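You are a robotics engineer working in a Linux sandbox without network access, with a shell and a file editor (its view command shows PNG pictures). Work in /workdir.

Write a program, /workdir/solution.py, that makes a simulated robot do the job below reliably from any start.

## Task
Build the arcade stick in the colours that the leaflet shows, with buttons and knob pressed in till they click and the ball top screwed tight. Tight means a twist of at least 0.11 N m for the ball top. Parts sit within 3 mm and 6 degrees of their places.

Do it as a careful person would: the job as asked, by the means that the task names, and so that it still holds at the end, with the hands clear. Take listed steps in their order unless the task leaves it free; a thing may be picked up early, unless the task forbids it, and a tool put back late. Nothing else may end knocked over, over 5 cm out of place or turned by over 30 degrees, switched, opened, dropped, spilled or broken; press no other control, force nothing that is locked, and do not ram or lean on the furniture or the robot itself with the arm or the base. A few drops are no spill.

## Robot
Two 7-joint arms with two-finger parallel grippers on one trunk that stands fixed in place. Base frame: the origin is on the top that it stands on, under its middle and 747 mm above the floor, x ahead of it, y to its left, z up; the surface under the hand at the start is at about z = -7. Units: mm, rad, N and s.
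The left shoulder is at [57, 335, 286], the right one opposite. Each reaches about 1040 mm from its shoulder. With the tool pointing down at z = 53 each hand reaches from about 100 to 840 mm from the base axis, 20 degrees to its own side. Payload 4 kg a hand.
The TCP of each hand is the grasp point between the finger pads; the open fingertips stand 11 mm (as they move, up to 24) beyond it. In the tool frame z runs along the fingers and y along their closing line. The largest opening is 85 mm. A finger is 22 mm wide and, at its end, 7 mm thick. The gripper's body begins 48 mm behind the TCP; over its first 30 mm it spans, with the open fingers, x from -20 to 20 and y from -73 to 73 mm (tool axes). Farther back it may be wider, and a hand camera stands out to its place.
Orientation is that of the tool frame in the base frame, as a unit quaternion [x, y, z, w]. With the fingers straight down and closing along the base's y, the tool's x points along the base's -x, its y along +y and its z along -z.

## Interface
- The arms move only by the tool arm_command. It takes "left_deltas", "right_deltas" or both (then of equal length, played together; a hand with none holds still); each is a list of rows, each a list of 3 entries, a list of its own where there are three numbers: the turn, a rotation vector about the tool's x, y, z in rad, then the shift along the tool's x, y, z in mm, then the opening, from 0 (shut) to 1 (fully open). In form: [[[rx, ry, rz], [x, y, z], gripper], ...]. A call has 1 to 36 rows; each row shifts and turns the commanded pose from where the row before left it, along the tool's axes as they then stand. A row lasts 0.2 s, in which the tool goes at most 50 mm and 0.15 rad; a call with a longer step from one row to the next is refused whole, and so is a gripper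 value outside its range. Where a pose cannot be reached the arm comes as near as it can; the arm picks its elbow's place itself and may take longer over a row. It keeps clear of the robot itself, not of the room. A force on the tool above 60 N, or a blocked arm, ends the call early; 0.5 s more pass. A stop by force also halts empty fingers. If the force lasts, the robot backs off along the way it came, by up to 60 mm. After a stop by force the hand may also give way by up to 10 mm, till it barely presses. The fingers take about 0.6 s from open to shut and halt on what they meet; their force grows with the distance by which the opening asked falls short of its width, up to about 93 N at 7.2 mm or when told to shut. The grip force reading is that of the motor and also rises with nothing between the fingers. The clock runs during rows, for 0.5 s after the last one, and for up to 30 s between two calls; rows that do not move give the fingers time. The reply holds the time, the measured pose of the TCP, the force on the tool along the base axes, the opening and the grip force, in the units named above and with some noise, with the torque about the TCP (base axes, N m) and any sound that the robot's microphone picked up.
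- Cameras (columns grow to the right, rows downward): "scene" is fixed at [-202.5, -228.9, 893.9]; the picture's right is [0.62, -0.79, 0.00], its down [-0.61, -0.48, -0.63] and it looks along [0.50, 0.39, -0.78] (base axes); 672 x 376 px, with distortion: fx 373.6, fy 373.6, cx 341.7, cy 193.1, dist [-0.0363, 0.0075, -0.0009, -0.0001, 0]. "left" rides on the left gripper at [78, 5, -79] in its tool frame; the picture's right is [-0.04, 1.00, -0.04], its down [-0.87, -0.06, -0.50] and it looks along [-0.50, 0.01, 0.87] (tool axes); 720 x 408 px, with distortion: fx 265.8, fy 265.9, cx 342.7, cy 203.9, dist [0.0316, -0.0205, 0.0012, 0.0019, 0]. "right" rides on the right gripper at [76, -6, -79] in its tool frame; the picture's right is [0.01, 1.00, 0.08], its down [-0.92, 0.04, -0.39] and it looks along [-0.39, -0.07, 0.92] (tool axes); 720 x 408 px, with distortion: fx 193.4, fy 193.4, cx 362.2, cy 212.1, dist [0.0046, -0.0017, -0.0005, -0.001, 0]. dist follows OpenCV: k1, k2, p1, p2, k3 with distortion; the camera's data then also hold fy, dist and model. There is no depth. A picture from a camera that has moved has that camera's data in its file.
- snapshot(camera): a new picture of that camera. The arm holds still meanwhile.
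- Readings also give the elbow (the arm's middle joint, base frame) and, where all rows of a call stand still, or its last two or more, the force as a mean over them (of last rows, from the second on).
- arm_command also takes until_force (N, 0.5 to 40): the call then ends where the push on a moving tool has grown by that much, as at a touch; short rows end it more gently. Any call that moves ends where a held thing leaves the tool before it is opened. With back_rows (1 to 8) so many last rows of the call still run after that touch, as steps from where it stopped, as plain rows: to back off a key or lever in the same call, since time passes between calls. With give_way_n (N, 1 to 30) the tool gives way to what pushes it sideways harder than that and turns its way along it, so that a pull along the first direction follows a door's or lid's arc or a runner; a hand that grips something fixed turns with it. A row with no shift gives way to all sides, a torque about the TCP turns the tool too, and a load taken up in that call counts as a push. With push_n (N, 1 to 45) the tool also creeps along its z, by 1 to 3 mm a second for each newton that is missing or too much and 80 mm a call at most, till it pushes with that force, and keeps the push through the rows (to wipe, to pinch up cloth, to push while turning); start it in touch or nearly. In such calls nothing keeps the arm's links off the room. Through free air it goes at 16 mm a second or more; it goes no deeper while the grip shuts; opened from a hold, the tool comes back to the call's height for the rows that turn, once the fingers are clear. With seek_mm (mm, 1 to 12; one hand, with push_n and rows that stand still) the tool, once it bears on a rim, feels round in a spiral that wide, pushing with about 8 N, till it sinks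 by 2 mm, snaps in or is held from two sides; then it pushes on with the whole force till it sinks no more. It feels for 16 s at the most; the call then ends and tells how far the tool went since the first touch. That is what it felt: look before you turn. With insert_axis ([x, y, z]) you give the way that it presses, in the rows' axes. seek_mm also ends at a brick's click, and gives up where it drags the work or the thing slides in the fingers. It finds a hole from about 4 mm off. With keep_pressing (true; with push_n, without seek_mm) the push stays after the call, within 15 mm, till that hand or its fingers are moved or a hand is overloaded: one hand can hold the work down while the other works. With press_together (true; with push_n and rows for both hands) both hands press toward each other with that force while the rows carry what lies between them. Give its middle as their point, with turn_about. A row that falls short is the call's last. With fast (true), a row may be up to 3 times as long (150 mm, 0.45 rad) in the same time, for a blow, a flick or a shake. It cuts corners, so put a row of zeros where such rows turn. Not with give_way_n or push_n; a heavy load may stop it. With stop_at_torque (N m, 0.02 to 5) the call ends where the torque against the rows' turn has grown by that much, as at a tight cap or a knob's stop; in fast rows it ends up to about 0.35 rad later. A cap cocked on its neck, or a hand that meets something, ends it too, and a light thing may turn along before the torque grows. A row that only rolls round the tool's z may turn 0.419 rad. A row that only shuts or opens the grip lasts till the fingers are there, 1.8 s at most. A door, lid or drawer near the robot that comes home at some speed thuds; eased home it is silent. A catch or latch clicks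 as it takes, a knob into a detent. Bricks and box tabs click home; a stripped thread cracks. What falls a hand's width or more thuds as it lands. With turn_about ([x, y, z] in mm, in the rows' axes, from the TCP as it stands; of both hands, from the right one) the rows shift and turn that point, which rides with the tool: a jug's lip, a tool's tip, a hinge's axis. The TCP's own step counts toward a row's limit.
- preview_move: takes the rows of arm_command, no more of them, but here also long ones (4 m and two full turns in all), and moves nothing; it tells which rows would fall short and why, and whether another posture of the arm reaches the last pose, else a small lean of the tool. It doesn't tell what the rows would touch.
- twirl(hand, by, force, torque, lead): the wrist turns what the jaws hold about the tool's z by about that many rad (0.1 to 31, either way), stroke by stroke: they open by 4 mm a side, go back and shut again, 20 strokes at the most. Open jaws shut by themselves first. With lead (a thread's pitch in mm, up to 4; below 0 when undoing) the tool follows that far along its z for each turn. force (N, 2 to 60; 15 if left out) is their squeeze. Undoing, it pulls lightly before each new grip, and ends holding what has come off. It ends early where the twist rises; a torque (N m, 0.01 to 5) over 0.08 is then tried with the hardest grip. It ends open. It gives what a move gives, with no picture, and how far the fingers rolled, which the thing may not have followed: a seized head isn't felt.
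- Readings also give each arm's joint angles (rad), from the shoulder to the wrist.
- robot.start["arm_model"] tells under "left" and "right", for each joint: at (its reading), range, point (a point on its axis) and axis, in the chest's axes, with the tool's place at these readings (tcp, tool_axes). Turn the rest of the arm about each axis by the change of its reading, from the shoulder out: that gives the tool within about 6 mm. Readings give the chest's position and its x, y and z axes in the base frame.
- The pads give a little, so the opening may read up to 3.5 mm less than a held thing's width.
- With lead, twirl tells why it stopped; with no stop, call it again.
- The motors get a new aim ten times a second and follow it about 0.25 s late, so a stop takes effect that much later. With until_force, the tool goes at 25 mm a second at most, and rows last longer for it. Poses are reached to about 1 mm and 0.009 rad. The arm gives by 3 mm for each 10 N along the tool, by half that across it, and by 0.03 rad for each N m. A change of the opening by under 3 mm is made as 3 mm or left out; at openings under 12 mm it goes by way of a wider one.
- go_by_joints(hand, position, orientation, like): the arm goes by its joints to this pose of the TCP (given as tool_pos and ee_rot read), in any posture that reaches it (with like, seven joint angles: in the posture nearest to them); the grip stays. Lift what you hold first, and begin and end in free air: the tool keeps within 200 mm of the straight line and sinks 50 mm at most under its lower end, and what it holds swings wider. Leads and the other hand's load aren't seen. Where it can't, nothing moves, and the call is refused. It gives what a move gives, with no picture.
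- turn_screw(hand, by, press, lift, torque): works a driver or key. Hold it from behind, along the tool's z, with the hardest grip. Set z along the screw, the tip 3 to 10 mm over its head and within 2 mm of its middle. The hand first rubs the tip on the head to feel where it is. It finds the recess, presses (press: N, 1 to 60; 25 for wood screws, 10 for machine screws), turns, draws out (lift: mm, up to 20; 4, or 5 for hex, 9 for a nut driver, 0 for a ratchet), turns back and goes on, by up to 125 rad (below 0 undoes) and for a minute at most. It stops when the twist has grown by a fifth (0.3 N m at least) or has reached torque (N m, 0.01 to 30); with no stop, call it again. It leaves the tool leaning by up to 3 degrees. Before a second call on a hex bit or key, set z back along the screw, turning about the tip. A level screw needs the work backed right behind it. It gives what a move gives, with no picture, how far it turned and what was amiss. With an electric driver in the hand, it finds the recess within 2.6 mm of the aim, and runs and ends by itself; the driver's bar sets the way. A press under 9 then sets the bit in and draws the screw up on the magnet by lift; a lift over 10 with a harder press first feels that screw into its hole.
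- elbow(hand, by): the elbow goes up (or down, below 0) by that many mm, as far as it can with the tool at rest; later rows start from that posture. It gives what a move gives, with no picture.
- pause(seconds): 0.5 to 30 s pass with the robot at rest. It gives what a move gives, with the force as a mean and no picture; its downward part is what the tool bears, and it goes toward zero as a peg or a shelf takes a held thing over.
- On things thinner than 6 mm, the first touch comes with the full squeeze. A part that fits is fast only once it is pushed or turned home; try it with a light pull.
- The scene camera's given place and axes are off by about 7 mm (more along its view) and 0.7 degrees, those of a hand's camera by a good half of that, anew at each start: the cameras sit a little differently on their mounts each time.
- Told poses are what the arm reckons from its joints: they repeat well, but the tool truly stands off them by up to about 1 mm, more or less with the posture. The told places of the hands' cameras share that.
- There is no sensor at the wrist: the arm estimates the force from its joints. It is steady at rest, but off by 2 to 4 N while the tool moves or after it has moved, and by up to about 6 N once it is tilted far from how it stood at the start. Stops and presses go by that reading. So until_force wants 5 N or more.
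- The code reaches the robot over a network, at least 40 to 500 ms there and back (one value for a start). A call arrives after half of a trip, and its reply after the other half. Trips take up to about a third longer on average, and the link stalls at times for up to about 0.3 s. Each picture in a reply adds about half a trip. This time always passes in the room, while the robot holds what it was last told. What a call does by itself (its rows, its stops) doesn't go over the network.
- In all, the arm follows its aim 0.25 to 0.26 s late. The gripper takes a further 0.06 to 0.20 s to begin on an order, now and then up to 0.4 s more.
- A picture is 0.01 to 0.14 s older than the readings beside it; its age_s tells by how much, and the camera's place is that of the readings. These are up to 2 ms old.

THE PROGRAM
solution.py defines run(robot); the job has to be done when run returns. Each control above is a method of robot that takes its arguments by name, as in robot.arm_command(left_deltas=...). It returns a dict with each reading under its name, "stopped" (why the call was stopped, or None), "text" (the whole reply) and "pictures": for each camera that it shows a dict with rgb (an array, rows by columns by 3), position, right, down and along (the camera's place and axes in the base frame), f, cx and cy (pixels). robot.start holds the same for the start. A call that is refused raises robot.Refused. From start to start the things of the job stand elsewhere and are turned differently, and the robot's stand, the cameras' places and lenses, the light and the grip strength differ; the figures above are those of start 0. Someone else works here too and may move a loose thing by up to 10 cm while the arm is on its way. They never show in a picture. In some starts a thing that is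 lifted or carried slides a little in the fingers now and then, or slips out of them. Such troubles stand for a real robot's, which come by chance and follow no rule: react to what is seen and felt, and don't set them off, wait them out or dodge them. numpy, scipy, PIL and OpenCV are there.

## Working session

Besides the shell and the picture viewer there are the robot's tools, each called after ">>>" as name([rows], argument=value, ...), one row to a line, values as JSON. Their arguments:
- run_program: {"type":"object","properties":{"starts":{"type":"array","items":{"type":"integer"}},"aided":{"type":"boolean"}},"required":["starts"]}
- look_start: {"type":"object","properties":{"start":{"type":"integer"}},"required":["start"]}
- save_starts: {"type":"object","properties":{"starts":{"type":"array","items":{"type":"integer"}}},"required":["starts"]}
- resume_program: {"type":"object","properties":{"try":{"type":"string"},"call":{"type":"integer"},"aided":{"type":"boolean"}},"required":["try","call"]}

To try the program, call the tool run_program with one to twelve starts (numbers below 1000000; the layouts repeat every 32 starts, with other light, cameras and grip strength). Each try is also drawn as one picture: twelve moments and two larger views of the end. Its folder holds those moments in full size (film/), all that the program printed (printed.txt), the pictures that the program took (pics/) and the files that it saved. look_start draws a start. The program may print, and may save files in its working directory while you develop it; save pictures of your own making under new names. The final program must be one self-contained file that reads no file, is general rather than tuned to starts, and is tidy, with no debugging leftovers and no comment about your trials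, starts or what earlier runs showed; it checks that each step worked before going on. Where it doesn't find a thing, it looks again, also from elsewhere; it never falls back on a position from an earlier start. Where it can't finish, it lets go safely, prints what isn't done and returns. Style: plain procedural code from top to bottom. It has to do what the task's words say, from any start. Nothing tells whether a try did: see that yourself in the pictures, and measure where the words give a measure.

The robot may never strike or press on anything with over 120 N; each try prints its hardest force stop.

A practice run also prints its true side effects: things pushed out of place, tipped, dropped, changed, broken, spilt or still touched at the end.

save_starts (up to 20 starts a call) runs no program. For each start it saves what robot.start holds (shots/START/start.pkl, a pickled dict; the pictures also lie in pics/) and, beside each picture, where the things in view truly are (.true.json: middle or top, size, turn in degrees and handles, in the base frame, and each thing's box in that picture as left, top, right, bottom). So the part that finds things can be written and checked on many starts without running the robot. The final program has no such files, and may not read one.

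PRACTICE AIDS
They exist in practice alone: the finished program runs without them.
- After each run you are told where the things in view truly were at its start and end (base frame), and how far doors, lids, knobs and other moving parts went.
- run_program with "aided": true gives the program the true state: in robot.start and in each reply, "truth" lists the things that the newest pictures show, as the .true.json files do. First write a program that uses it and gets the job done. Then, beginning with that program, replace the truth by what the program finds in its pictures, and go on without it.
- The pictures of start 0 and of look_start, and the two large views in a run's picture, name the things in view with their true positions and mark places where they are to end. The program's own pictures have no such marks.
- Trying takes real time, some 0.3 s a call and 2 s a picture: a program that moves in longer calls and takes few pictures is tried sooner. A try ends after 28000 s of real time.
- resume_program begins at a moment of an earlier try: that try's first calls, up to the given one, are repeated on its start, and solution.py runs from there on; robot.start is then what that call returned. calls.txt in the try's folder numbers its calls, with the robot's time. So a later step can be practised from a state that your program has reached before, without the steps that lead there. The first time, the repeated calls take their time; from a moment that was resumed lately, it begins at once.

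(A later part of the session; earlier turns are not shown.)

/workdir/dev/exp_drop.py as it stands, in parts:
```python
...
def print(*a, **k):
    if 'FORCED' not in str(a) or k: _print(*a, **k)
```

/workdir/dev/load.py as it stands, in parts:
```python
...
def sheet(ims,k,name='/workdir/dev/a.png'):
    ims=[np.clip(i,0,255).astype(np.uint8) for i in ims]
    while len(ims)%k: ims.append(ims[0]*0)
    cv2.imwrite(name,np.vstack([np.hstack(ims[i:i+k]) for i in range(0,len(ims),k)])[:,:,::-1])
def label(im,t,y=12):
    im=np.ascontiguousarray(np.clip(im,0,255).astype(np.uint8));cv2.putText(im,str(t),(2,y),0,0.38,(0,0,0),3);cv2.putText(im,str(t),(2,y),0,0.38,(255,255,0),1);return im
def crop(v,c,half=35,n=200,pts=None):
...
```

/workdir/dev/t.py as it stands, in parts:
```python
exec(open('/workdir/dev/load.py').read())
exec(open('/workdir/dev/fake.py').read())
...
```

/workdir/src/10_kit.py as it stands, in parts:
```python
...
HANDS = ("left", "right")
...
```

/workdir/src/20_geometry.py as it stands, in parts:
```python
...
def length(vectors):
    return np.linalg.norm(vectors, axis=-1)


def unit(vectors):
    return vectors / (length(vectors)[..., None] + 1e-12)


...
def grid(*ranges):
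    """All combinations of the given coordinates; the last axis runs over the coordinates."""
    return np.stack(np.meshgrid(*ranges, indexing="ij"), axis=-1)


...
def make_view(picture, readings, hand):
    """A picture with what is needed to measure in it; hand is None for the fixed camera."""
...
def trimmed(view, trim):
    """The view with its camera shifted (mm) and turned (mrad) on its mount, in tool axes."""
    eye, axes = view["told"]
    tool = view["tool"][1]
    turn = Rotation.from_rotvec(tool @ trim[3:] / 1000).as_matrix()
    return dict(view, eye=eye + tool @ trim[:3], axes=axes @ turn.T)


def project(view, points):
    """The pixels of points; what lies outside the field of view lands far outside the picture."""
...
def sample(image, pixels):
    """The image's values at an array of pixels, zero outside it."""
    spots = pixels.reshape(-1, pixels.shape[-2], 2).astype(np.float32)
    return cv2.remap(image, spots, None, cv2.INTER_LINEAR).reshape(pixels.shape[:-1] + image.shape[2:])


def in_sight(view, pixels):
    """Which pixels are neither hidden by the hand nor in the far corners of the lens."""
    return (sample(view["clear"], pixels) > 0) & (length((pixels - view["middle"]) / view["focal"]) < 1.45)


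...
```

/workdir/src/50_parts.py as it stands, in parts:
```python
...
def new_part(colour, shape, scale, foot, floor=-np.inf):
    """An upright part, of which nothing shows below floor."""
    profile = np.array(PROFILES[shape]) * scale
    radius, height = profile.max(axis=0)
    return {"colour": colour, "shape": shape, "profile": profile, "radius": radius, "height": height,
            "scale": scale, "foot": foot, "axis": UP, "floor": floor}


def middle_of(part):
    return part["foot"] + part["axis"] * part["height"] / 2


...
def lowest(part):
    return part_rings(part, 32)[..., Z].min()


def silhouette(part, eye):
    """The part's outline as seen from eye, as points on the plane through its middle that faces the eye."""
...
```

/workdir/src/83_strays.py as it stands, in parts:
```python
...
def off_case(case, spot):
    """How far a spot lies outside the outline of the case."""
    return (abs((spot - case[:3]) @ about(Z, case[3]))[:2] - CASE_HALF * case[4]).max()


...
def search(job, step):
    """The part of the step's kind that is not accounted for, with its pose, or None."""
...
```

```bash
cd /workdir && grep -v '#[0-9]' runs/016_start0/log.txt | grep -v 'follow_case\|park' | sed -n '22,130p' | cut -c1-230
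```

```text
> do_step {place=0 colour=orange shape=small}
  > bring {place=0 colour=orange shape=small} [<orange small [251.03 -75.22 -6.95] 0.78>, <orange small [487.08 36.67 -6.95] 0.68>]
    > pick {hand=left cost=0.33 pitch=0.00 heading=-0.04 part=<orange small [251.03 -75.22 -6.95] 0.78> width=26.93 shallow=0.00}
    > put_in left {place=0 colour=orange shape=small} 0.00
      > insert left {place=0 colour=orange shape=small}
      < insert True
  < bring True
  > press_home {place=0 colour=orange shape=small}
> do_step {place=1 colour=black shape=small}
  > bring {place=1 colour=black shape=small} [<black small [185.82 131.87 -6.95] 0.93>, <black small [ 175.62 -202.86  -6.95] 0.93>, <black small [189.74 211.31 -6.95] 0.92>, <black small [94.28 36.2 -6.95] 0.92>]
    > pick {hand=left cost=0.26 pitch=0.00 heading=-0.04 part=<black small [ 175.62 -202.86  -6.95] 0.93> width=26.93 shallow=0.00}
    !! bring Setback('FORCED DROP')
  > back_off 
  > search {place=1 colour=black shape=small}
    > take_stock [view, view, view]
    > suspects [view, view, view] {place=1 colour=black shape=small} list16[<black small [185.82 131.87 -6.95] 0.93>, <black small [94.28 36.2 -6.95] 0.92>, <black small [189.74 211.31 -6.95] 0.92>]
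    < suspects list60[<black small [354.92 169.17 44.91] 0.44>, <black small [389.3  15.42 -4.95] 0.36>, <black small [320.55 106.67 38.91] 0.33>]
    > close_views <black small [354.92 169.17 44.91] 0.44>
    < close_views [view, view, view, view]
    > fit_pose [view, view, view, view] <black small [354.92 169.17 44.91] 0.44> [0. 0. 0.]
    JUDGED 0.12
    < fit_pose <black small [343.54 171.68 61.03] 0.24 tilt 150 az 80>
    > close_views <black small [389.3  15.42 -4.95] 0.36>
    < close_views [view, view, view, view]
    > fit_pose [view, view, view, view] <black small [389.3  15.42 -4.95] 0.36> [0. 0. 0.]
    JUDGED 0.50
    < fit_pose <black small [391.78  4.24  4.59] 0.60 tilt 83 az 110>
  < search <black small [391.78  4.24  4.59] 0.50 tilt 83 az 110>
  > bring {place=1 colour=black shape=small} [<black small [391.78  4.24  4.59] 0.50 tilt 83 az 110>]
    !! bring Setback('no arm can get there')
  > back_off 
  > search {place=1 colour=black shape=small}
    > take_stock [view, view, view]
    > suspects [view, view, view] {place=1 colour=black shape=small} list16[<black small [185.82 131.87 -6.95] 0.93>, <black small [189.74 211.31 -6.95] 0.92>, <black small [94.28 36.2 -6.95] 0.92>]
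    < suspects list44[<black small [322.17 109.7  36.91] 0.41>, <black small [386.55 15.95 -12.95] 0.26>, <black small [318.36 135.88 54.37] 0.21 tilt 90 az 45>]
    > close_views <black small [322.17 109.7  36.91] 0.41>
    < close_views [view, view, view, view]
    > fit_pose [view, view, view, view] <black small [322.17 109.7  36.91] 0.41> [0. 0. 0.]
    JUDGED 0.47
    < fit_pose <black small [312.51 113.36 29.13] 0.69 tilt 32 az -20>
    > close_views <black small [386.55 15.95 -12.95] 0.26>
    < close_views [view, view, view, view]
    > fit_pose [view, view, view, view] <black small [386.55 15.95 -12.95] 0.26> [0. 0. 1.]
    JUDGED 0.47
    < fit_pose <black small [393.43  4.58  4.66] 0.58 tilt 83 az 119>
    > take_stock [view, view, view, view]
    > suspects [view, view, view, view] {place=1 colour=black shape=small} list18[<black small [185.82 131.87 -6.95] 0.93>, <black small [189.74 211.31 -6.95] 0.92>, <black small [94.28 36.2 -6.95] 0.92>]
    < suspects list47[<black small [356.21 97.58 40.91] 0.32>, <black small [320.58 100.08 38.91] 0.28>, <black small [350.92 133.09 56.37] 0.26 tilt 90 az 0>]
    > close_views <black small [356.21 97.58 40.91] 0.32>
    < close_views [view, view, view, view]
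    > fit_pose [view, view, view, view] <black small [356.21 97.58 40.91] 0.32> [0. 0. 0.]
    JUDGED 0.37
    < fit_pose <black small [364.77 115.02 35.6 ] 0.59 tilt 56 az -140>
    > close_views <black small [320.58 100.08 38.91] 0.28>
    < close_views [view, view, view, view]
    > fit_pose [view, view, view, view] <black small [320.58 100.08 38.91] 0.28> [0. 0. 0.]
    JUDGED 0.34
    < fit_pose <black small [324.49 112.84 31.6 ] 0.55 tilt 32 az -160>
    > survey 340 0.70
    < survey list10
    > take_stock list10
    > suspects list10 {place=1 colour=black shape=small} list20[<black small [185.82 131.87 -6.95] 0.93>, <black small [189.74 211.31 -6.95] 0.92>, <black small [94.28 36.2 -6.95] 0.92>]
    < suspects list175[<black small [ 93.26 -370.   0.51] 0.28 tilt 90 az 0>, <black small [467.25 805.1  10.51] 0.24 tilt 90 az 0>, <black small [ 106.76 -306.58  0.51] 0.21 tilt 90 az 90>]
    > close_views <black small [ 93.26 -370.   0.51] 0.28 tilt 90 az 0>
    < close_views []
    > close_views <black small [467.25 805.1  10.51] 0.24 tilt 90 az 0>
    < close_views [view, view, view, view]
    > fit_pose [view, view, view, view] <black small [467.25 805.1  10.51] 0.24 tilt 90 az 0> [0. 0. 0.]
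    JUDGED 0.02
    < fit_pose <black small [477.93 807.76 -7.26] 0.14 tilt 44 az 130>
    > survey 440 -0.90
    < survey list10
    > take_stock list10
    > suspects list10 {place=1 colour=black shape=small} list21[<black small [185.82 131.87 -6.95] 0.93>, <black small [189.74 211.31 -6.95] 0.92>, <black small [94.28 36.2 -6.95] 0.92>]
    < suspects list300[<black small [ 234.85 -785.08  -2.95] 0.54>, <black small [ 340.62 1153.8   8.51] 0.33 tilt 90 az 0>, <black small [ 91.14 -371.95  0.51] 0.31 tilt 90 az 0>]
    > close_views <black small [ 234.85 -785.08  -2.95] 0.54>
    < close_views [view, view, view, view]
    > fit_pose [view, view, view, view] <black small [ 234.85 -785.08  -2.95] 0.54> [0. 0. 0.]
    JUDGED -0.00
    < fit_pose <black small [ 232.51 -767.36  15.92] 0.05 tilt 83 az -60>
    > close_views <black small [ 340.62 1153.8   8.51] 0.33 tilt 90 az 0>
    < close_views [view, view, view, view]
    > fit_pose [view, view, view, view] <black small [ 340.62 1153.8   8.51] 0.33 tilt 90 az 0> [0. 0. 0.]
    JUDGED 0.03
    < fit_pose <black small [ 352.38 1172.06  -0.88] 0.12 tilt 83 az -120>
  < search <black small [312.51 113.36 29.13] 0.47 tilt 32 az -20>
  > bring {place=1 colour=black shape=small} [<black small [312.51 113.36 29.13] 0.47 tilt 32 az -20>]
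    > pick {hand=left cost=2.47 pitch=0.00 heading=-0.35 part=<black small [312.51 113.36 29.13] 0.47 tilt 32 az -20> width=26.93 shallow=3.50}
      !! pick Setback('the fingers did not close on the part')
    !! bring Setback('the fingers did not close on the part')
  > back_off 
  > search {place=1 colour=black shape=small}
    > take_stock [view, view, view]
    > suspects [view, view, view] {place=1 colour=black shape=small} list15[<black small [190.6 210.89 -6.95] 0.92>, <black small [94.06 35.76 -6.95] 0.92>, <black small [186.66 131.02 -6.95] 0.91>]
    < suspects list41[<black small [321.24 149.73 36.91] 0.49>, <black small [319.99 116.6  38.91] 0.34>, <black small [390.26  4.43  2.51] 0.29 tilt 90 az 90>]
    > close_views <black small [321.24 149.73 36.91] 0.49>
    < close_views [view, view, view, view]
    > fit_pose [view, view, view, view] <black small [321.24 149.73 36.91] 0.49> [0. 0. 0.]
    JUDGED 0.50
    < fit_pose <black small [319.89 141.27 28. ] 0.73 tilt 32 az 90>
    > close_views <black small [319.99 116.6  38.91] 0.34>
    < close_views [view, view, view, view]
    > fit_pose [view, view, view, view] <black small [319.99 116.6  38.91] 0.34> [0. 0. 0.]
    JUDGED 0.38
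    < fit_pose <black small [322.18 102.39 34.54] 0.63 tilt 56 az 110>
    > take_stock [view, view, view, view]
    > suspects [view, view, view, view] {place=1 colour=black shape=small} list17[<black small [190.6 210.89 -6.95] 0.92>, <black small [94.06 35.76 -6.95] 0.92>, <black small [186.66 131.02 -6.95] 0.91>]
    < suspects list49[<black small [356.46 97.73 40.91] 0.32>, <black small [320.83 100.23 38.91] 0.30>, <black small [348.73 148.24 50.37] 0.24 tilt 90 az 0>]
    > close_views <black small [356.46 97.73 40.91] 0.32>
```

```bash
cd /workdir && grep -n 'calibrate' runs/016_start0/log.txt | cut -c1-200; grep -n 'follow_case' runs/016_start0/log.txt | head -3; grep -c 'snap [lr]' runs/016_start0/log.txt; ls runs/016_start0/pics/*.png | wc -l; grep -c refused runs/016_start*/log.txt; grep refused runs/016_start*/log.txt | cut -d: -f2- | cut -c1-200 | sed 's/[0-9]\+/N/g' | sort | uniq -c | sort -rn | head; du -sh runs/016_start0/.link; ls runs/016_start0/.link | sed 's/[0-9]//g' | sort | uniq -c
```

```text
31:> calibrate_camera right
44:  > calibrate list6
45:  < calibrate [[344.58 178.94 42.54 -1.61  1. ], [ 0.48 -1.98 1.95 -2.03 -3.67 3.65], 0.13]
56:  > calibrate list6 43.00
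57:  < calibrate [[344.57 178.9  43.  -1.61  1. ], [ 0.49 -1.97 1.55 -2.03 -3.52 3.57], 0.15]
58:> calibrate_camera left
77:  > calibrate list6
78:  < calibrate [[344.91 179.12 44.37 -1.61  1. ], [-1.37 4.07 -4.14 -6.79 2.67 3.44], 0.69]
89:  > calibrate list6 42.90
90:  < calibrate [[344.93 179.12 42.91 -1.61  1. ], [-1.33 4.07 -2.67 -6.78 1.99 3.47], 0.86]
49:    > follow_case view
50:    < follow_case True
82:    > follow_case view
300
304
runs/016_start0/log.txt:0
runs/016_start2/log.txt:9
runs/016_start3/log.txt:1
runs/016_start4/log.txt:2
runs/016_start5/log.txt:2
runs/016_start6/log.txt:0
     14    !refused go_by_joints it found no way there; nothing moved
6.3M	runs/016_start0/.link
    776 answer
    775 call
      1 pid
      1 up
```

```bash
cd /workdir && cat > dev/logrun.py <<'E'
import re
def nums(s): return np.array([float(x) for x in re.findall(r'-?\d+\.?\d*(?:e-?\d+)?',s)])
def parse_part(s,scale,floor=-np.inf):
    m=re.match(r'<(\w+) (\w+) \[([^\]]*)\] (-?[\d.]+)(?: tilt (-?\d+) az (-?\d+))?>',s)
    p=new_part(m[1],m[2],scale,nums(m[3]),floor);p['match']=float(m[4])
    if m[5]: t,a=np.radians([float(m[5]),float(m[6])]);p['axis']=np.array([np.sin(t)*np.cos(a),np.sin(t)*np.sin(a),np.cos(t)])
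    return p
class Log:
    def __init__(s,d):
        s.d=d;s.L=open(f'runs/{d}/log.txt').read().split('\n');st=int(d.split('start')[1])
        P=sorted((p for p in os.listdir(f'runs/{d}/pics') if p.endswith('.png') and not p.startswith('000_')),key=lambda p:int(p.split('_')[0]))
        s.snaps={};s.trims={};k=0;w={'l':85,'r':85};s.pos={}
        for i,l in enumerate(s.L):
            t=l.split()
            if len(t)>2 and t[0][0]=='#':
                if t[1]=='snap':
                    if k<len(P): assert t[2] in P[k]; s.snaps[i]=(P[k],t[2],w[t[2][0]])
                    k+=1
                elif 'w' in t: w[t[2]]=float(t[t.index('w')+1])
            if '> calibrate_camera' in l: h=t[-1]
            if '< calibrate ' in l: x=nums(l);s.case=x[:5];s.trims[h]=x[5:11]
        S=pickle.load(open(f'shots/{st}/start.pkl','rb'));s.S=S;s.mount={}
        for h in HANDS:
            v=make_view(S['pictures'][h],S,h);t,R=v['tool'];s.mount[h]=((v['eye']-t)@R,v['axes']@R)
        s.table=s.case[2]-50*s.case[4]
    def view(s,i):
        f,h,w=s.snaps[i];p=json.load(open(f'runs/{s.d}/pics/{f[:-4]}.json'));p['rgb']=cv2.imread(f'runs/{s.d}/pics/{f}')[:,:,::-1]
        A=np.array([p['right'],p['down'],p['along']]);R=Rotation.from_matrix(A.T@s.mount[h][1]);t=np.array(p['position'])-R.as_matrix()@s.mount[h][0]
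        v=make_view(p,{h+'_tool_pos':t,h+'_ee_rot':R.as_quat(),h+'_width':w},h);v['n']=i
        return trimmed(v,s.trims[h])
    def before(s,i,n): return [s.view(j) for j in [j for j in s.snaps if j<i][-n:]]
    def find(s,pat): return [i for i,l in enumerate(s.L) if pat in l]
    def parts(s,i): return [parse_part(m,s.case[4]) for m in re.findall(r'<\w+ \w+ \[[^>]*>',s.L[i])]
    def poses(s):
        for i in s.find('> fit_pose'):
            if '< fit_pose' in s.L[i+2]: yield i,s.L[i].split(']')[0].count('view'),s.parts(i)[0],s.parts(i+2)[0],float(s.L[i+1].split()[1])
    def step(s,i): return re.search(r'place=(\w+)',s.L[[j for j in s.find('> do_step') if j<i][-1]])[1]
def pose_row(g,i,n,fit,text,size=130):
    V=g.before(i,n);ims=[crop(v,middle_of(fit),32,size,silhouette(fit,v['eye'])) for v in V]+[np.zeros((size,size,3),np.uint8)]*(4-n)
    return label(np.hstack(ims),text)
E
cat > /tmp/a.py <<'E'
exec(open('/workdir/dev/load.py').read());exec(open('/workdir/dev/logrun.py').read())
for st in (0,2,3,4,5,6):
    g=Log(f'016_start{st}');print('==',st)
    S=g.find('> do_step')+[len(g.L)]
    for a,b in zip(S,S[1:]):
        ev=[]
        for i in range(a,b):
            l=g.L[i]
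            if '< search' in l: p=g.parts(i)[0];ev.append('%d:S(%.2f t%d z%d)'%(i,p['match'],np.degrees(np.arccos(p['axis'][2])),lowest(p)-g.table))
            if '> set_down' in l: ev.append('D')
            if l.startswith('  !!'): ev.append(l.split("'")[1].replace('the ','').replace('part ','').replace('did ','')[:16] if "'" in l else l[:40])
        if ev: print(g.L[a][17:-1].replace('colour=','').replace('shape=',''),' '.join(ev[:9]),'...'*(len(ev)>9))
E
python3 /tmp/a.py
```

```text
== 0
1 black small 188:S(0.50 t83 z0) 433:S(0.47 t32 z30) 605:S(0.57 t83 z0) 641:S(0.51 t68 z30) 694:S(0.87 t0 z0) 
3 black small 932:S(0.52 t83 z0) 1161:S(0.45 t32 z30) 1207:S(0.60 t83 z0) 
== 2
1 black small 170:S(0.58 t83 z49) D 221:S(0.86 t0 z0) 
3 black small 343:S(0.66 t32 z29) 593:S(0.62 t32 z29) 641:S(0.62 t32 z29) 684:S(0.65 t32 z29) 965:S(0.47 t32 z28) 1009:S(0.66 t32 z30) 1058:S(0.63 t32 z29) 1106:S(0.65 t32 z30) 1158:S(0.50 t44 z32) ...
5 orange small 1620:S(0.53 t83 z0) D 1673:S(0.60 t0 z0) 
knob grey knob 1758:S(0.63 t0 z49) 
7 yellow large 1879:S(0.63 t0 z0) 
9 blue large 1988:S(0.76 t0 z49) 
12 yellow large 2134:S(0.66 t0 z1) D 2214:S(0.68 t0 z0) D 2295:S(0.67 t0 z0) D 2375:S(0.70 t0 z0) D 2457:S(0.68 t0 z0) ...
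sleeve black sleeve 3082:S(0.77 t0 z0) 3390:S(0.38 t90 z-3) 3667:S(0.37 t90 z-3) 3932:S(0.38 t90 z-4) 4210:S(0.36 t90 z-6) 
== 3
1 black small 177:S(0.52 t83 z-1) D 226:S(0.78 t83 z0) D 280:S(0.91 t0 z-1) 
3 black small 389:S(0.69 t0 z48) 
5 orange small 502:S(0.55 t32 z28) 540:S(0.55 t32 z28) 578:S(0.56 t32 z28) 616:S(0.55 t32 z28) 654:S(0.56 t32 z28) 692:S(0.55 t32 z28) 730:S(0.53 t32 z28) 768:S(0.57 t32 z28) 806:S(0.57 t32 z28) ...
knob grey knob 970:S(0.59 t0 z48) 
7 blue large 1095:S(0.78 t84 z0) D 1147:S(0.75 t84 z0) D 1205:S(0.91 t0 z0) 
8 green large D 1315:S(0.84 t0 z-1) D 1398:S(0.85 t0 z-1) D 1478:S(0.86 t0 z-1) 
== 4
1 black small 173:S(0.51 t150 z32) 220:S(0.57 t135 z32) 260:S(0.53 t150 z32) 309:S(0.54 t32 z30) 356:S(0.55 t32 z31) 403:S(0.54 t135 z32) 443:S(0.52 t32 z31) 489:S(0.54 t135 z32) 529:S(0.53 t32 z31) ...
3 black small 716:S(0.79 t135 z0) D 766:S(0.85 t83 z0) D 820:S(0.96 t0 z0) 
5 orange small 934:S(0.67 t119 z1) 979:S(0.66 t119 z2) 1023:S(0.69 t119 z2) 1067:S(0.66 t119 z2) 1112:S(0.66 t119 z1) 1157:S(0.69 t119 z2) 1201:S(0.66 t119 z1) 1246:S(0.68 t119 z2) 1290:S(0.71 t119 z2) ...
knob grey knob 1445:S(0.70 t0 z0) 2249:S(0.40 t44 z33) 2517:S(0.46 t44 z32) 2787:S(0.40 t44 z33) 3299:S(0.43 t44 z33) 3555:S(0.38 t44 z33) grey knob could  
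7 yellow large 3910:S(0.78 t150 z50) D 3962:S(0.70 t84 z-1) D 4013:S(0.84 t0 z0) 
9 blue large 4121:S(0.75 t0 z51) 
12 yellow large 4265:S(0.80 t0 z51) D 4345:S(0.79 t0 z0) D 4426:S(0.81 t0 z0) D 4506:S(0.81 t0 z0) D 4589:S(0.80 t180 z-1) ...
sleeve black sleeve 5074:S(0.77 t0 z50) 5375:S(0.46 t0 z51) 5640:S(0.45 t0 z51) 5923:S(0.48 t0 z45) 6213:S(0.47 t0 z45) 
== 5
1 black small 225:S(0.52 t68 z30) 
3 black small black small butt 
4 black small 1236:S(0.56 t32 z30) 1499:S(0.55 t32 z30) 1544:S(0.56 t32 z30) 1589:S(0.52 t32 z30) black small butt 
5 orange small 1853:S(0.71 t0 z0) 
knob grey knob 1940:S(0.75 t90 z0) D 1992:S(0.64 t0 z0) 
7 blue large 2112:S(0.77 t0 z49) 
9 yellow large 2221:S(0.75 t0 z0) D 2303:S(0.79 t0 z0) D 2385:S(0.79 t0 z0) D 2467:S(0.77 t0 z0) D 2548:S(0.80 t0 z0) ...
12 blue large 3096:S(0.79 t84 z0) D 3147:S(0.89 t0 z0) 
sleeve black sleeve 3260:S(0.85 t90 z0) D 3312:S(0.82 t0 z0) black sleeve cou 
washer black washer 5263:S(0.54 t10 z1) 
ball pink ball 5347:S(0.92 t107 z0) D 5401:S(0.89 t64 z0) D 5457:S(0.86 t111 z1) D 5505:S(0.85 t134 z0) D 5556:S(0.92 t0 z1) ...
== 6
1 black small 170:S(0.61 t83 z0) D 221:S(0.94 t0 z0) 
3 black small 337:S(0.91 t180 z-1) D 387:S(0.87 t83 z0) D 438:S(0.94 t0 z0) 
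5 orange small 548:S(0.66 t32 z29) 593:S(0.63 t32 z29) 638:S(0.63 t32 z30) 1054:S(0.48 t32 z32) 1100:S(0.65 t32 z29) 1145:S(0.64 t32 z29) 
```

```bash
cd /workdir && cat > /tmp/a.py <<'E'
exec(open('/workdir/dev/load.py').read());exec(open('/workdir/dev/logrun.py').read())
G={st:Log(f'016_start{st}') for st in (0,2,3,4,5,6)}
rows=[]
for st,ln in [(0,188),(0,433),(0,932),(2,343),(2,2134),(2,2214),(3,502),(3,1315),(4,173),(4,309),(4,934),(4,1445),(4,2249),(4,4265),(4,4589),(4,5074),(4,5375),(5,225),(5,1236),(5,2221),(6,548),(5,5263)]:
    g=G[st];want=g.parts(ln)[0]
    i,n,sus,fit,j=[p for p in g.poses() if p[0]<ln and length(p[3]['foot']-want['foot'])<.1][-1]
    fit['floor']=g.case[2] if off_case(g.case,middle_of(fit))<6 else g.table
    rows.append(pose_row(g,i,n,fit,f'{st}:{ln} {g.step(ln)} {fit["colour"]} {j} t{np.degrees(np.arccos(fit["axis"][2])):.0f}',150))
sheet(rows,2)
E
python3 /tmp/a.py
```

```text
(no output)
```

View /workdir/dev/a.png

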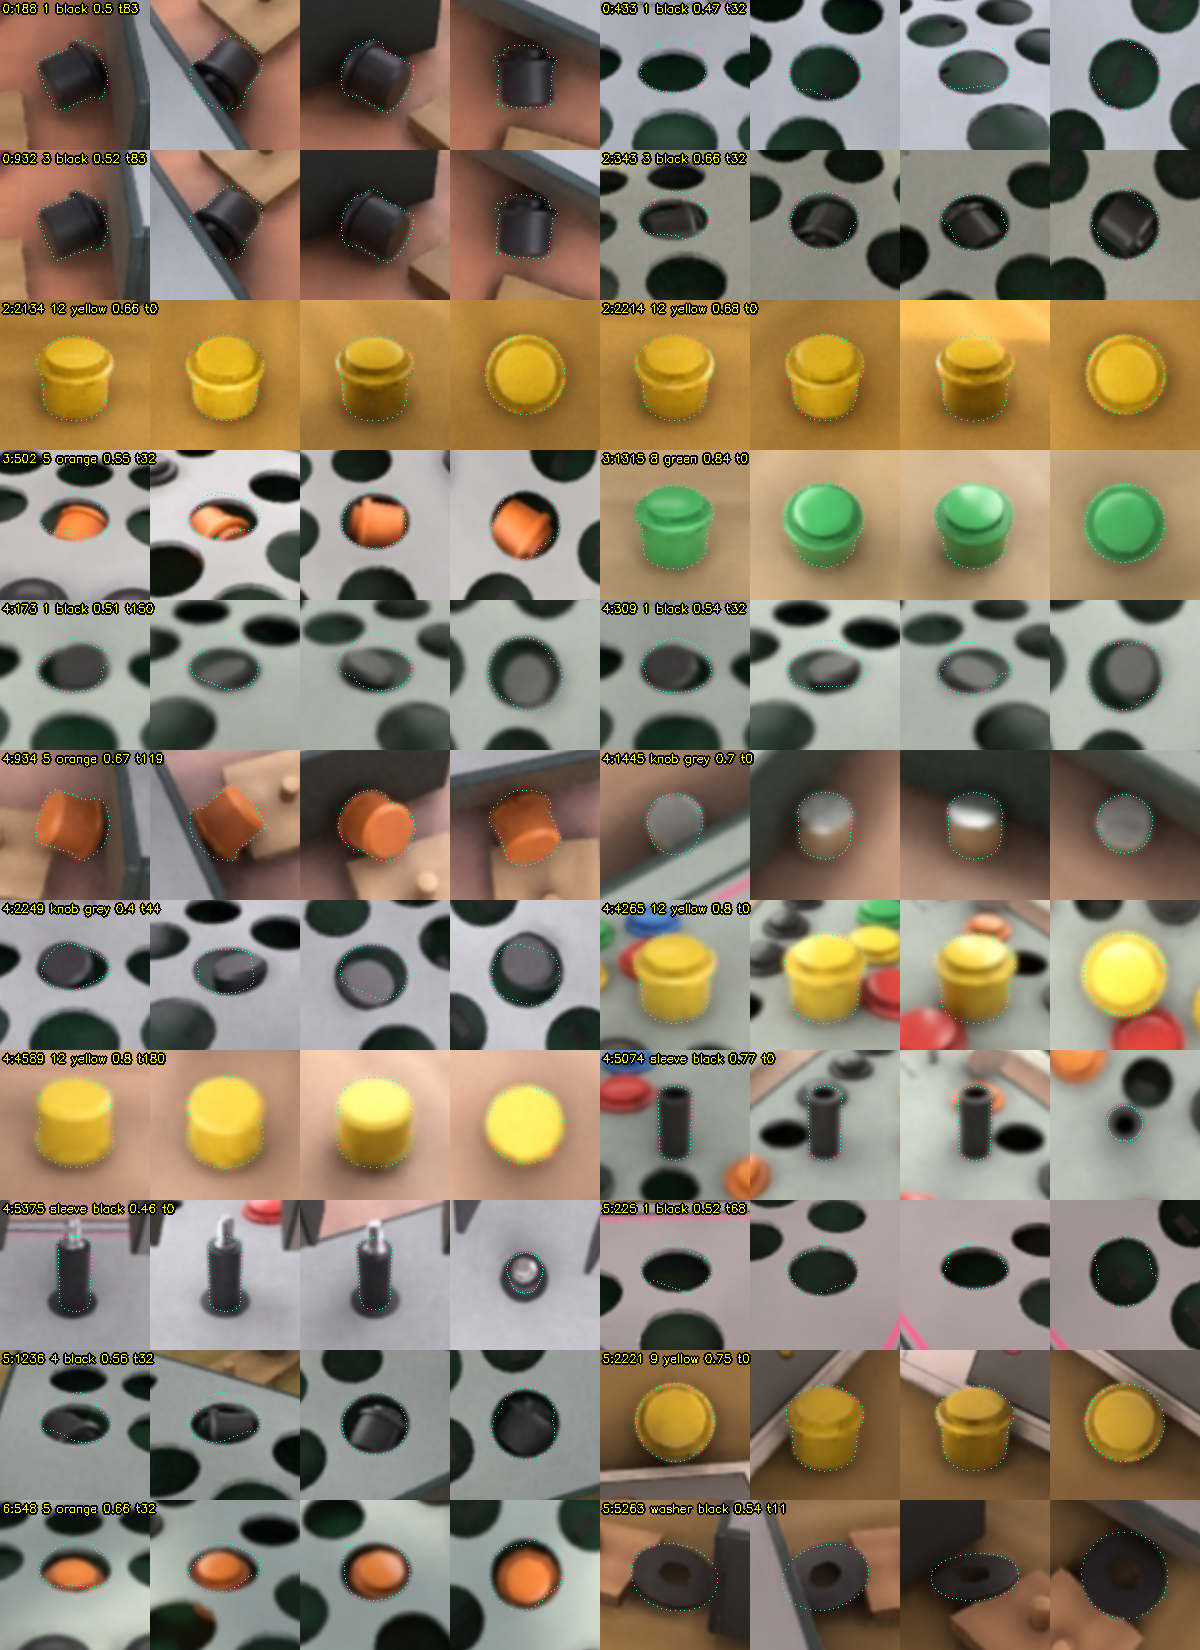

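```bash
cd /workdir; grep -n 'left the tool' runs/0{0,10,11,13,14,15}*/log.txt runs/00*/printed.txt 2>/dev/null | cut -c1-220 | head -20
```

```text
runs/011_start0/log.txt:519:    #353 go_by r  [186.8, 223.4, 116.2] F [1.8, 0.3, -0.4] w 25.2 t 782.2  stopped (right hand): the held thing left the tool
runs/011_start0/log.txt:520:    !! hover_over_seat Setback('the right arm stopped on its way: stopped (right hand): the held thing left the tool; the commanded pose is now the measured one')
runs/011_start0/log.txt:592:    #398 go_by l  [331.1, 272.4, 134.2] F [0.7, 1.7, 0.1] w 9.2 t 881.7  stopped (left hand): the held thing left the tool
runs/011_start0/log.txt:593:    !! hover_over_seat Setback('the left arm stopped on its way: stopped (left hand): the held thing left the tool; the commanded pose is now the measured one')
runs/013_start111/log.txt:427:    #284 go_by l  [175.4, 628.6, 132.4] F [0.5, 0.3, -0.5] w 25.0 t 722.1 thud stopped (left hand): the held thing left the tool
runs/013_start111/log.txt:428:    !! hover_over_seat Setback('the left arm stopped on its way: stopped (left hand): the held thing left the tool; the commanded pose is now the measured one')
runs/013_start98/log.txt:182:    #112 go_by l  [249.7, -187.4, 140.3] F [-2.4, 1.0, 0.0] w 19.1 t 245.9 thud stopped (left hand): the held thing left the tool
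runs/013_start98/log.txt:183:    !! hover_over_seat Setback('the left arm stopped on its way: stopped (left hand): the held thing left the tool; the commanded pose is now the measured one')
runs/013_start98/log.txt:419:    #261 arm_c r  [234.6, 273.7, 88.9] F [2.2, 0.4, -0.4] w 24.4 t 577.4  stopped in row 3 (right hand): the held thing left the tool
```

```bash
cd /workdir && grep -n -B12 'left the tool' runs/016*/log.txt | grep '#\|left the' | cut -c6-170 | head -70
```

```text
016_start4/log.txt-176-    #114 go_by l  [303.4, -157.7, 174.0] F [-0.2, 0.4, -1.1] w 85.2 T 0.07 t 315.0  
016_start4/log.txt-178-      #115 snap left
016_start4/log.txt-179-      #116 arm_c l  [304.0, -158.6, 103.8] F [-0.5, 0.5, -0.9] w 39.6 T 0.07 t 317.0  
016_start4/log.txt-180-      #117 arm_c l {until_force=8} [303.2, -158.3, 72.5] F [0.0, 1.4, 4.6] w 39.6 T 0.06 t 319.1  
016_start4/log.txt-181-      #118 arm_c l  [304.1, -158.6, 74.2] F [0.7, 0.7, 6.3] w 20.8 T 0.04 t 320.4  
016_start4/log.txt:182:      #119 arm_c l  [303.0, -158.1, 119.9] F [-2.0, 1.7, -2.0] w 15.6 T 0.01 t 321.6  stopped in row 3 (left hand): the held thing left the to
016_start4/log.txt-3797-        #2118 go_by l  [60.1, 662.4, 356.0] F [0.7, 1.9, -1.4] w 85.2 T 0.0 t 7249.9  
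016_start4/log.txt-3798-      #2119 go_by r  [619.8, -710.5, 74.2] F [-6.3, 2.9, 5.3] w 86.1 T 0.1 t 7254.0  stopped (right hand): the force on the tool passed its l
016_start4/log.txt-3802-    #2120 arm_c r  [619.9, -713.1, 74.2] F [-6.5, 1.9, 6.3] w 86.1 T -0.29 t 7255.2  
016_start4/log.txt:3803:    #2121 arm_c r  [621.2, -713.4, 115.8] F [-3.4, -1.4, 3.4] w 85.2 T 0.09 t 7256.6  stopped in row 3 (right hand): the held thing left the 
016_start4/log.txt-4542-        #2549 arm_c l {until_force=8} [305.8, -161.5, 95.4] F [0.1, 0.7, -0.8] w 34.1 T -0.02 t 8659.4  
016_start4/log.txt-4543-        #2550 arm_c l {until_force=9} [306.4, -161.2, 90.6] F [0.2, 1.2, 0.4] w 34.1 T -0.1 t 8661.7  stopped in row 7 (left hand): TOUCH
016_start4/log.txt-4544-        #2551 arm_c l {push_n=8 seek_mm=3 insert_axis=[0.00, 0.00, 1.00]} [305.2, -165.4, 90.4] F [2.4, 2.5, 4.7] w 34.1 T -0.07 t 8679.2  
016_start4/log.txt-4546-      #2552 arm_c l  [303.5, -164.2, 137.9] F [0.2, 0.1, -0.9] w 34.1 T -0.07 t 8680.5  
016_start4/log.txt-4550-    #2553 arm_c l  [303.6, -165.2, 163.3] F [0.9, 0.7, -2.5] w 34.1 T -0.06 t 8681.9  
016_start4/log.txt:4552:      #2554 go_by l  [379.7, 322.8, 141.7] F [-0.2, -0.9, -1.6] w 26.8 T -0.06 t 8688.0 thud stopped (left hand): the held thing left the too
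016_start4/log.txt:4553:      !! set_down Setback('the left arm stopped on its way: stopped (left hand): the held thing left the tool; the commanded pose is now the 
016_start4/log.txt:4554:    !! back_off Setback('the left arm stopped on its way: stopped (left hand): the held thing left the tool; the commanded pose is now the me
016_start5/log.txt-1429-      #742 go_by r  [649.1, -842.2, 125.3] F [-4.5, 2.7, 7.1] w 86.4 T -0.35 t 2862.8  stopped (right hand): the force on the tool passed its
016_start5/log.txt-1433-    #743 arm_c r  [649.2, -842.3, 125.5] F [-3.2, 3.0, 6.8] w 86.4 T -0.27 t 2864.1  
016_start5/log.txt:1434:    #744 arm_c r  [651.4, -841.1, 159.4] F [1.5, 1.5, 1.7] w 85.2 T -0.54 t 2865.6  stopped in row 2 (right hand): the held thing left the to
016_start5/log.txt-2796-    #1526 go_by l  [491.7, 267.6, 132.8] F [0.4, -1.3, -2.5] w 84.9 T -0.12 t 5791.4  
016_start5/log.txt-2798-      #1527 snap left
016_start5/log.txt-2799-      #1528 arm_c l  [491.9, 267.5, 62.6] F [2.3, -1.3, -0.1] w 44.7 T -0.19 t 5793.8  
016_start5/log.txt-2800-      #1529 arm_c l {until_force=8} [490.9, 268.0, 33.5] F [3.4, -0.3, -0.5] w 44.7 T -0.02 t 5796.0  
016_start5/log.txt-2801-      #1530 arm_c l  [491.0, 268.1, 34.0] F [2.9, -0.4, 1.7] w 32.4 T -0.02 t 5797.9  
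016_start5/log.txt-2802-      #1531 arm_c l  [490.8, 267.2, 133.9] F [1.4, -1.1, -2.1] w 32.4 T -0.2 t 5799.9  
016_start5/log.txt:2804:      #1532 go_by l  [476.1, 56.0, 129.0] F [3.3, 0.4, 0.7] w 24.9 T -0.1 t 5802.8 thud stopped (left hand): the held thing left the tool
016_start5/log.txt:2805:      !! put_in Setback('the left arm stopped on its way: stopped (left hand): the held thing left the tool; the commanded pose is now the me
016_start5/log.txt:2806:    !! bring Setback('the left arm stopped on its way: stopped (left hand): the held thing left the tool; the commanded pose is now the measu
```

```bash
cd /workdir && for s in 2 4 5 6; do grep -n -A1 'passed its limit\|blocked' runs/016_start$s/log.txt | grep -v 'Setback.*Setback' | awk -v s=$s '/#[0-9]/{printf "%s %s", s, substr($0,1,70); getline; print substr($0,6,30)}'; done; grep -v '#[0-9]' runs/016_start5/log.txt | grep -v follow_case | sed -n '30,75p' | cut -c1-200
```

```text
2 494:      #293 go_by r  [559.4, -906.9, 89.8] F [-7.9, 2.7, 2.5] w 86.     !! close_views Setback('t
4 1982:      #1122 go_by r  [631.8, -705.6, 109.6] F [-7.9, 0.2, 7.8] w       !! close_views Setback('
4 3040:      #1709 go_by r  [238.9, -678.5, 79.3] F [0.1, -1.0, 4.7] w 8      !! close_views Setback('
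4 3798:      #2119 go_by r  [619.8, -710.5, 74.2] F [-6.3, 2.9, 5.3] w 8      !! close_views Setback('
4 3822:      #2129 go_by r  [666.7, -902.2, 130.2] F [-7.6, 0.1, 5.4] w       !! close_views Setback('
5 984:      #512 go_by r  [573.8, -801.8, 17.8] F [-7.5, 2.6, 9.8] w 83.     !! close_views Setback('t
5 1124:      #583 go_by r  [635.8, -855.6, 108.4] F [-3.9, 0.2, 5.4] w 8      !! close_views Setback('
5 1148:      #593 go_by r  [641.1, -839.5, 115.8] F [0.3, -2.0, 5.2] w 8      !! close_views Setback('
5 1405:      #732 go_by r  [634.8, -862.4, 108.1] F [-2.2, 2.0, 6.3] w 8      !! close_views Setback('
5 1429:      #742 go_by r  [649.1, -842.2, 125.3] F [-4.5, 2.7, 7.1] w 8      !! close_views Setback('
5 1770:      #927 go_by r  [689.2, -859.3, 173.2] F [-6.8, 1.8, 1.6] w 8      !! close_views Setback('
5 1794:      #937 go_by r  [639.0, -849.8, 114.1] F [-0.7, -1.9, 5.2] w       !! close_views Setback('
6 809:      #478 go_by r  [665.2, -941.4, 119.4] F [-14.4, 1.6, 6.3] w 8     !! close_views Setback('t
      < insert True
  < bring True
  > press_home {place=0 colour=orange shape=small}
> do_step {place=1 colour=black shape=small}
  > bring {place=1 colour=black shape=small} [<black small [ 127.64 -126.91  -6.8 ] 0.90>, <black small [ 291.82 -304.29  -6.8 ] 0.89>, <black small [467.87 -98.42 -6.8 ] 0.87>, <black small [ 28.56 -
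    > pick {hand=left cost=0.13 pitch=0.00 heading=4.46 part=<black small [ 127.64 -126.91  -6.8 ] 0.90> width=26.41 shallow=0.00}
    !! bring Setback('FORCED DROP')
  > back_off 
  > search {place=1 colour=black shape=small}
    > take_stock [view, view, view]
    > suspects [view, view, view] {place=1 colour=black shape=small} list16[<black small [ 291.82 -304.29  -6.8 ] 0.89>, <black small [467.87 -98.42 -6.8 ] 0.87>, <black small [ 28.56 -253.49  -6.8 ] 
    < suspects list58[<black small [ 314.92 -177.48  49.31] 0.28 tilt 90 az 45>, <black small [203.72 247.59  6.41] 0.24 tilt 90 az 0>, <black small [ 547.32 -141.06  8.41] 0.14 tilt 90 az 90>]
    > close_views <black small [ 314.92 -177.48  49.31] 0.28 tilt 90 az 45>
    < close_views [view, view, view, view]
    > fit_pose [view, view, view, view] <black small [ 314.92 -177.48  49.31] 0.28 tilt 90 az 45> [0. 0. 0.]
    JUDGED 0.43
    < fit_pose <black small [ 331.79 -178.86  34.81] 0.62 tilt 56 az 119>
    > close_views <black small [203.72 247.59  6.41] 0.24 tilt 90 az 0>
    < close_views [view, view, view, view]
    > fit_pose [view, view, view, view] <black small [203.72 247.59  6.41] 0.24 tilt 90 az 0> [0. 0. 0.]
    JUDGED 0.12
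    < fit_pose <black small [225.98 255.79  1.52] 0.37 tilt 83 az 180>
    > take_stock [view, view, view, view]
    > suspects [view, view, view, view] {place=1 colour=black shape=small} list18[<black small [ 291.82 -304.29  -6.8 ] 0.89>, <black small [467.87 -98.42 -6.8 ] 0.87>, <black small [ 28.56 -253.49  -
    < suspects list62[<black small [274.25 -64.18 36.11] 0.46>, <black small [307.17 -64.37 40.11] 0.36>, <black small [ 341.32 -128.67  40.11] 0.34>]
    > close_views <black small [274.25 -64.18 36.11] 0.46>
    < close_views [view, view, view, view]
    > fit_pose [view, view, view, view] <black small [274.25 -64.18 36.11] 0.46> [0. 0. 0.]
    JUDGED 0.52
    < fit_pose <black small [285.47 -53.16 33.62] 0.68 tilt 68 az -120>
  < search <black small [285.47 -53.16 33.62] 0.52 tilt 68 az -120>
  > bring {place=1 colour=black shape=small} [<black small [285.47 -53.16 33.62] 0.52 tilt 68 az -120>]
    !! bring Setback('no arm can get there')
  > back_off 
  > search {place=1 colour=black shape=small}
    > take_stock [view, view, view]
    > suspects [view, view, view] {place=1 colour=black shape=small} list16[<black small [ 291.63 -304.62  -6.8 ] 0.88>, <black small [ 28.56 -253.49  -6.8 ] 0.86>, <black small [467.54 -97.78 -6.8 ] 
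    < suspects list55[<black small [ 64.77 218.4  4.41] 0.27 tilt 90 az 0>, <black small [202.31 251.46  4.41] 0.26 tilt 90 az 0>, <black small [ 327.04 -180.14  49.31] 0.25 tilt 90 az 90>]
    > close_views <black small [ 64.77 218.4  4.41] 0.27 tilt 90 az 0>
      > park left
    < close_views [view, view, view, view]
    > fit_pose [view, view, view, view] <black small [ 64.77 218.4  4.41] 0.27 tilt 90 az 0> [0. 0. 0.]
    JUDGED -0.01
    < fit_pose <black small [ 75.25 226.8  -1.29] 0.36>
    > close_views <black small [202.31 251.46  4.41] 0.26 tilt 90 az 0>
    < close_views [view, view, view, view]
```

```bash
cd /workdir && cat > /tmp/a.py <<'E'
exec(open('/workdir/dev/load.py').read());exec(open('/workdir/dev/logrun.py').read())
ims=[]
for st in (0,2,4,5):
    g=Log(f'016_start{st}');i=g.find('< survey');V=g.before(i[0],10)+g.before(i[1],10)+g.before(i[2],10)
    step=3.2;P=grid(np.arange(850,-250,-step),np.arange(1100,-1100,-step),[g.table+10])[:,:,0]
    best=np.zeros(P.shape[:2]);im=np.zeros(P.shape)
    for v in V:
        px=project(v,P);w=in_sight(v,px)*unit(v['eye']-P)[...,2];m=w>best;im[m]=sample(v['rgb'],px)[m];best=np.maximum(best,w)
    ims.append(label(im,st))
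sheet(ims,2)
E
python3 /tmp/a.py; grep -n -B14 -m1 'cannot get out' runs/016_start5/log.txt | cut -c1-170
```

```text
559-    #335 go_by l  [-45.9, 256.6, 392.9] F [1.7, -0.9, 1.5] w 85.2 T -0.08 t 1050.4  
560-    #336 go_by l  [-98.1, -128.5, 95.5] F [1.3, 2.2, -1.3] w 85.2 T -0.34 t 1058.3  
561-    #337 snap left
562-    > follow_case view
563-    < follow_case False
564-    > follow_case view
565-    < follow_case True
566-    > follow_case view
567-    < follow_case False
568-    > take_stock [view, view, view]
569-    > suspects [view, view, view] {place=3 colour=black shape=small} list13[<orange small [ 265.08 -403.11  -6.8 ] 0.75>, <grey knob [494.49 234.59 -6.8 ] 0.72>, <red
570-    < suspects list40[<black small [ 62.52 -133.85  4.41] 0.53 tilt 90 az 135>, <black small [ 312.29 -161.69  40.11] 0.34>, <black small [ 374.79 -178.29  55.31] 0.2
571-    > close_views <black small [ 62.52 -133.85  4.41] 0.53 tilt 90 az 135>
572-      > park left
573:        !! park Setback('the left arm cannot get out of the way')
```

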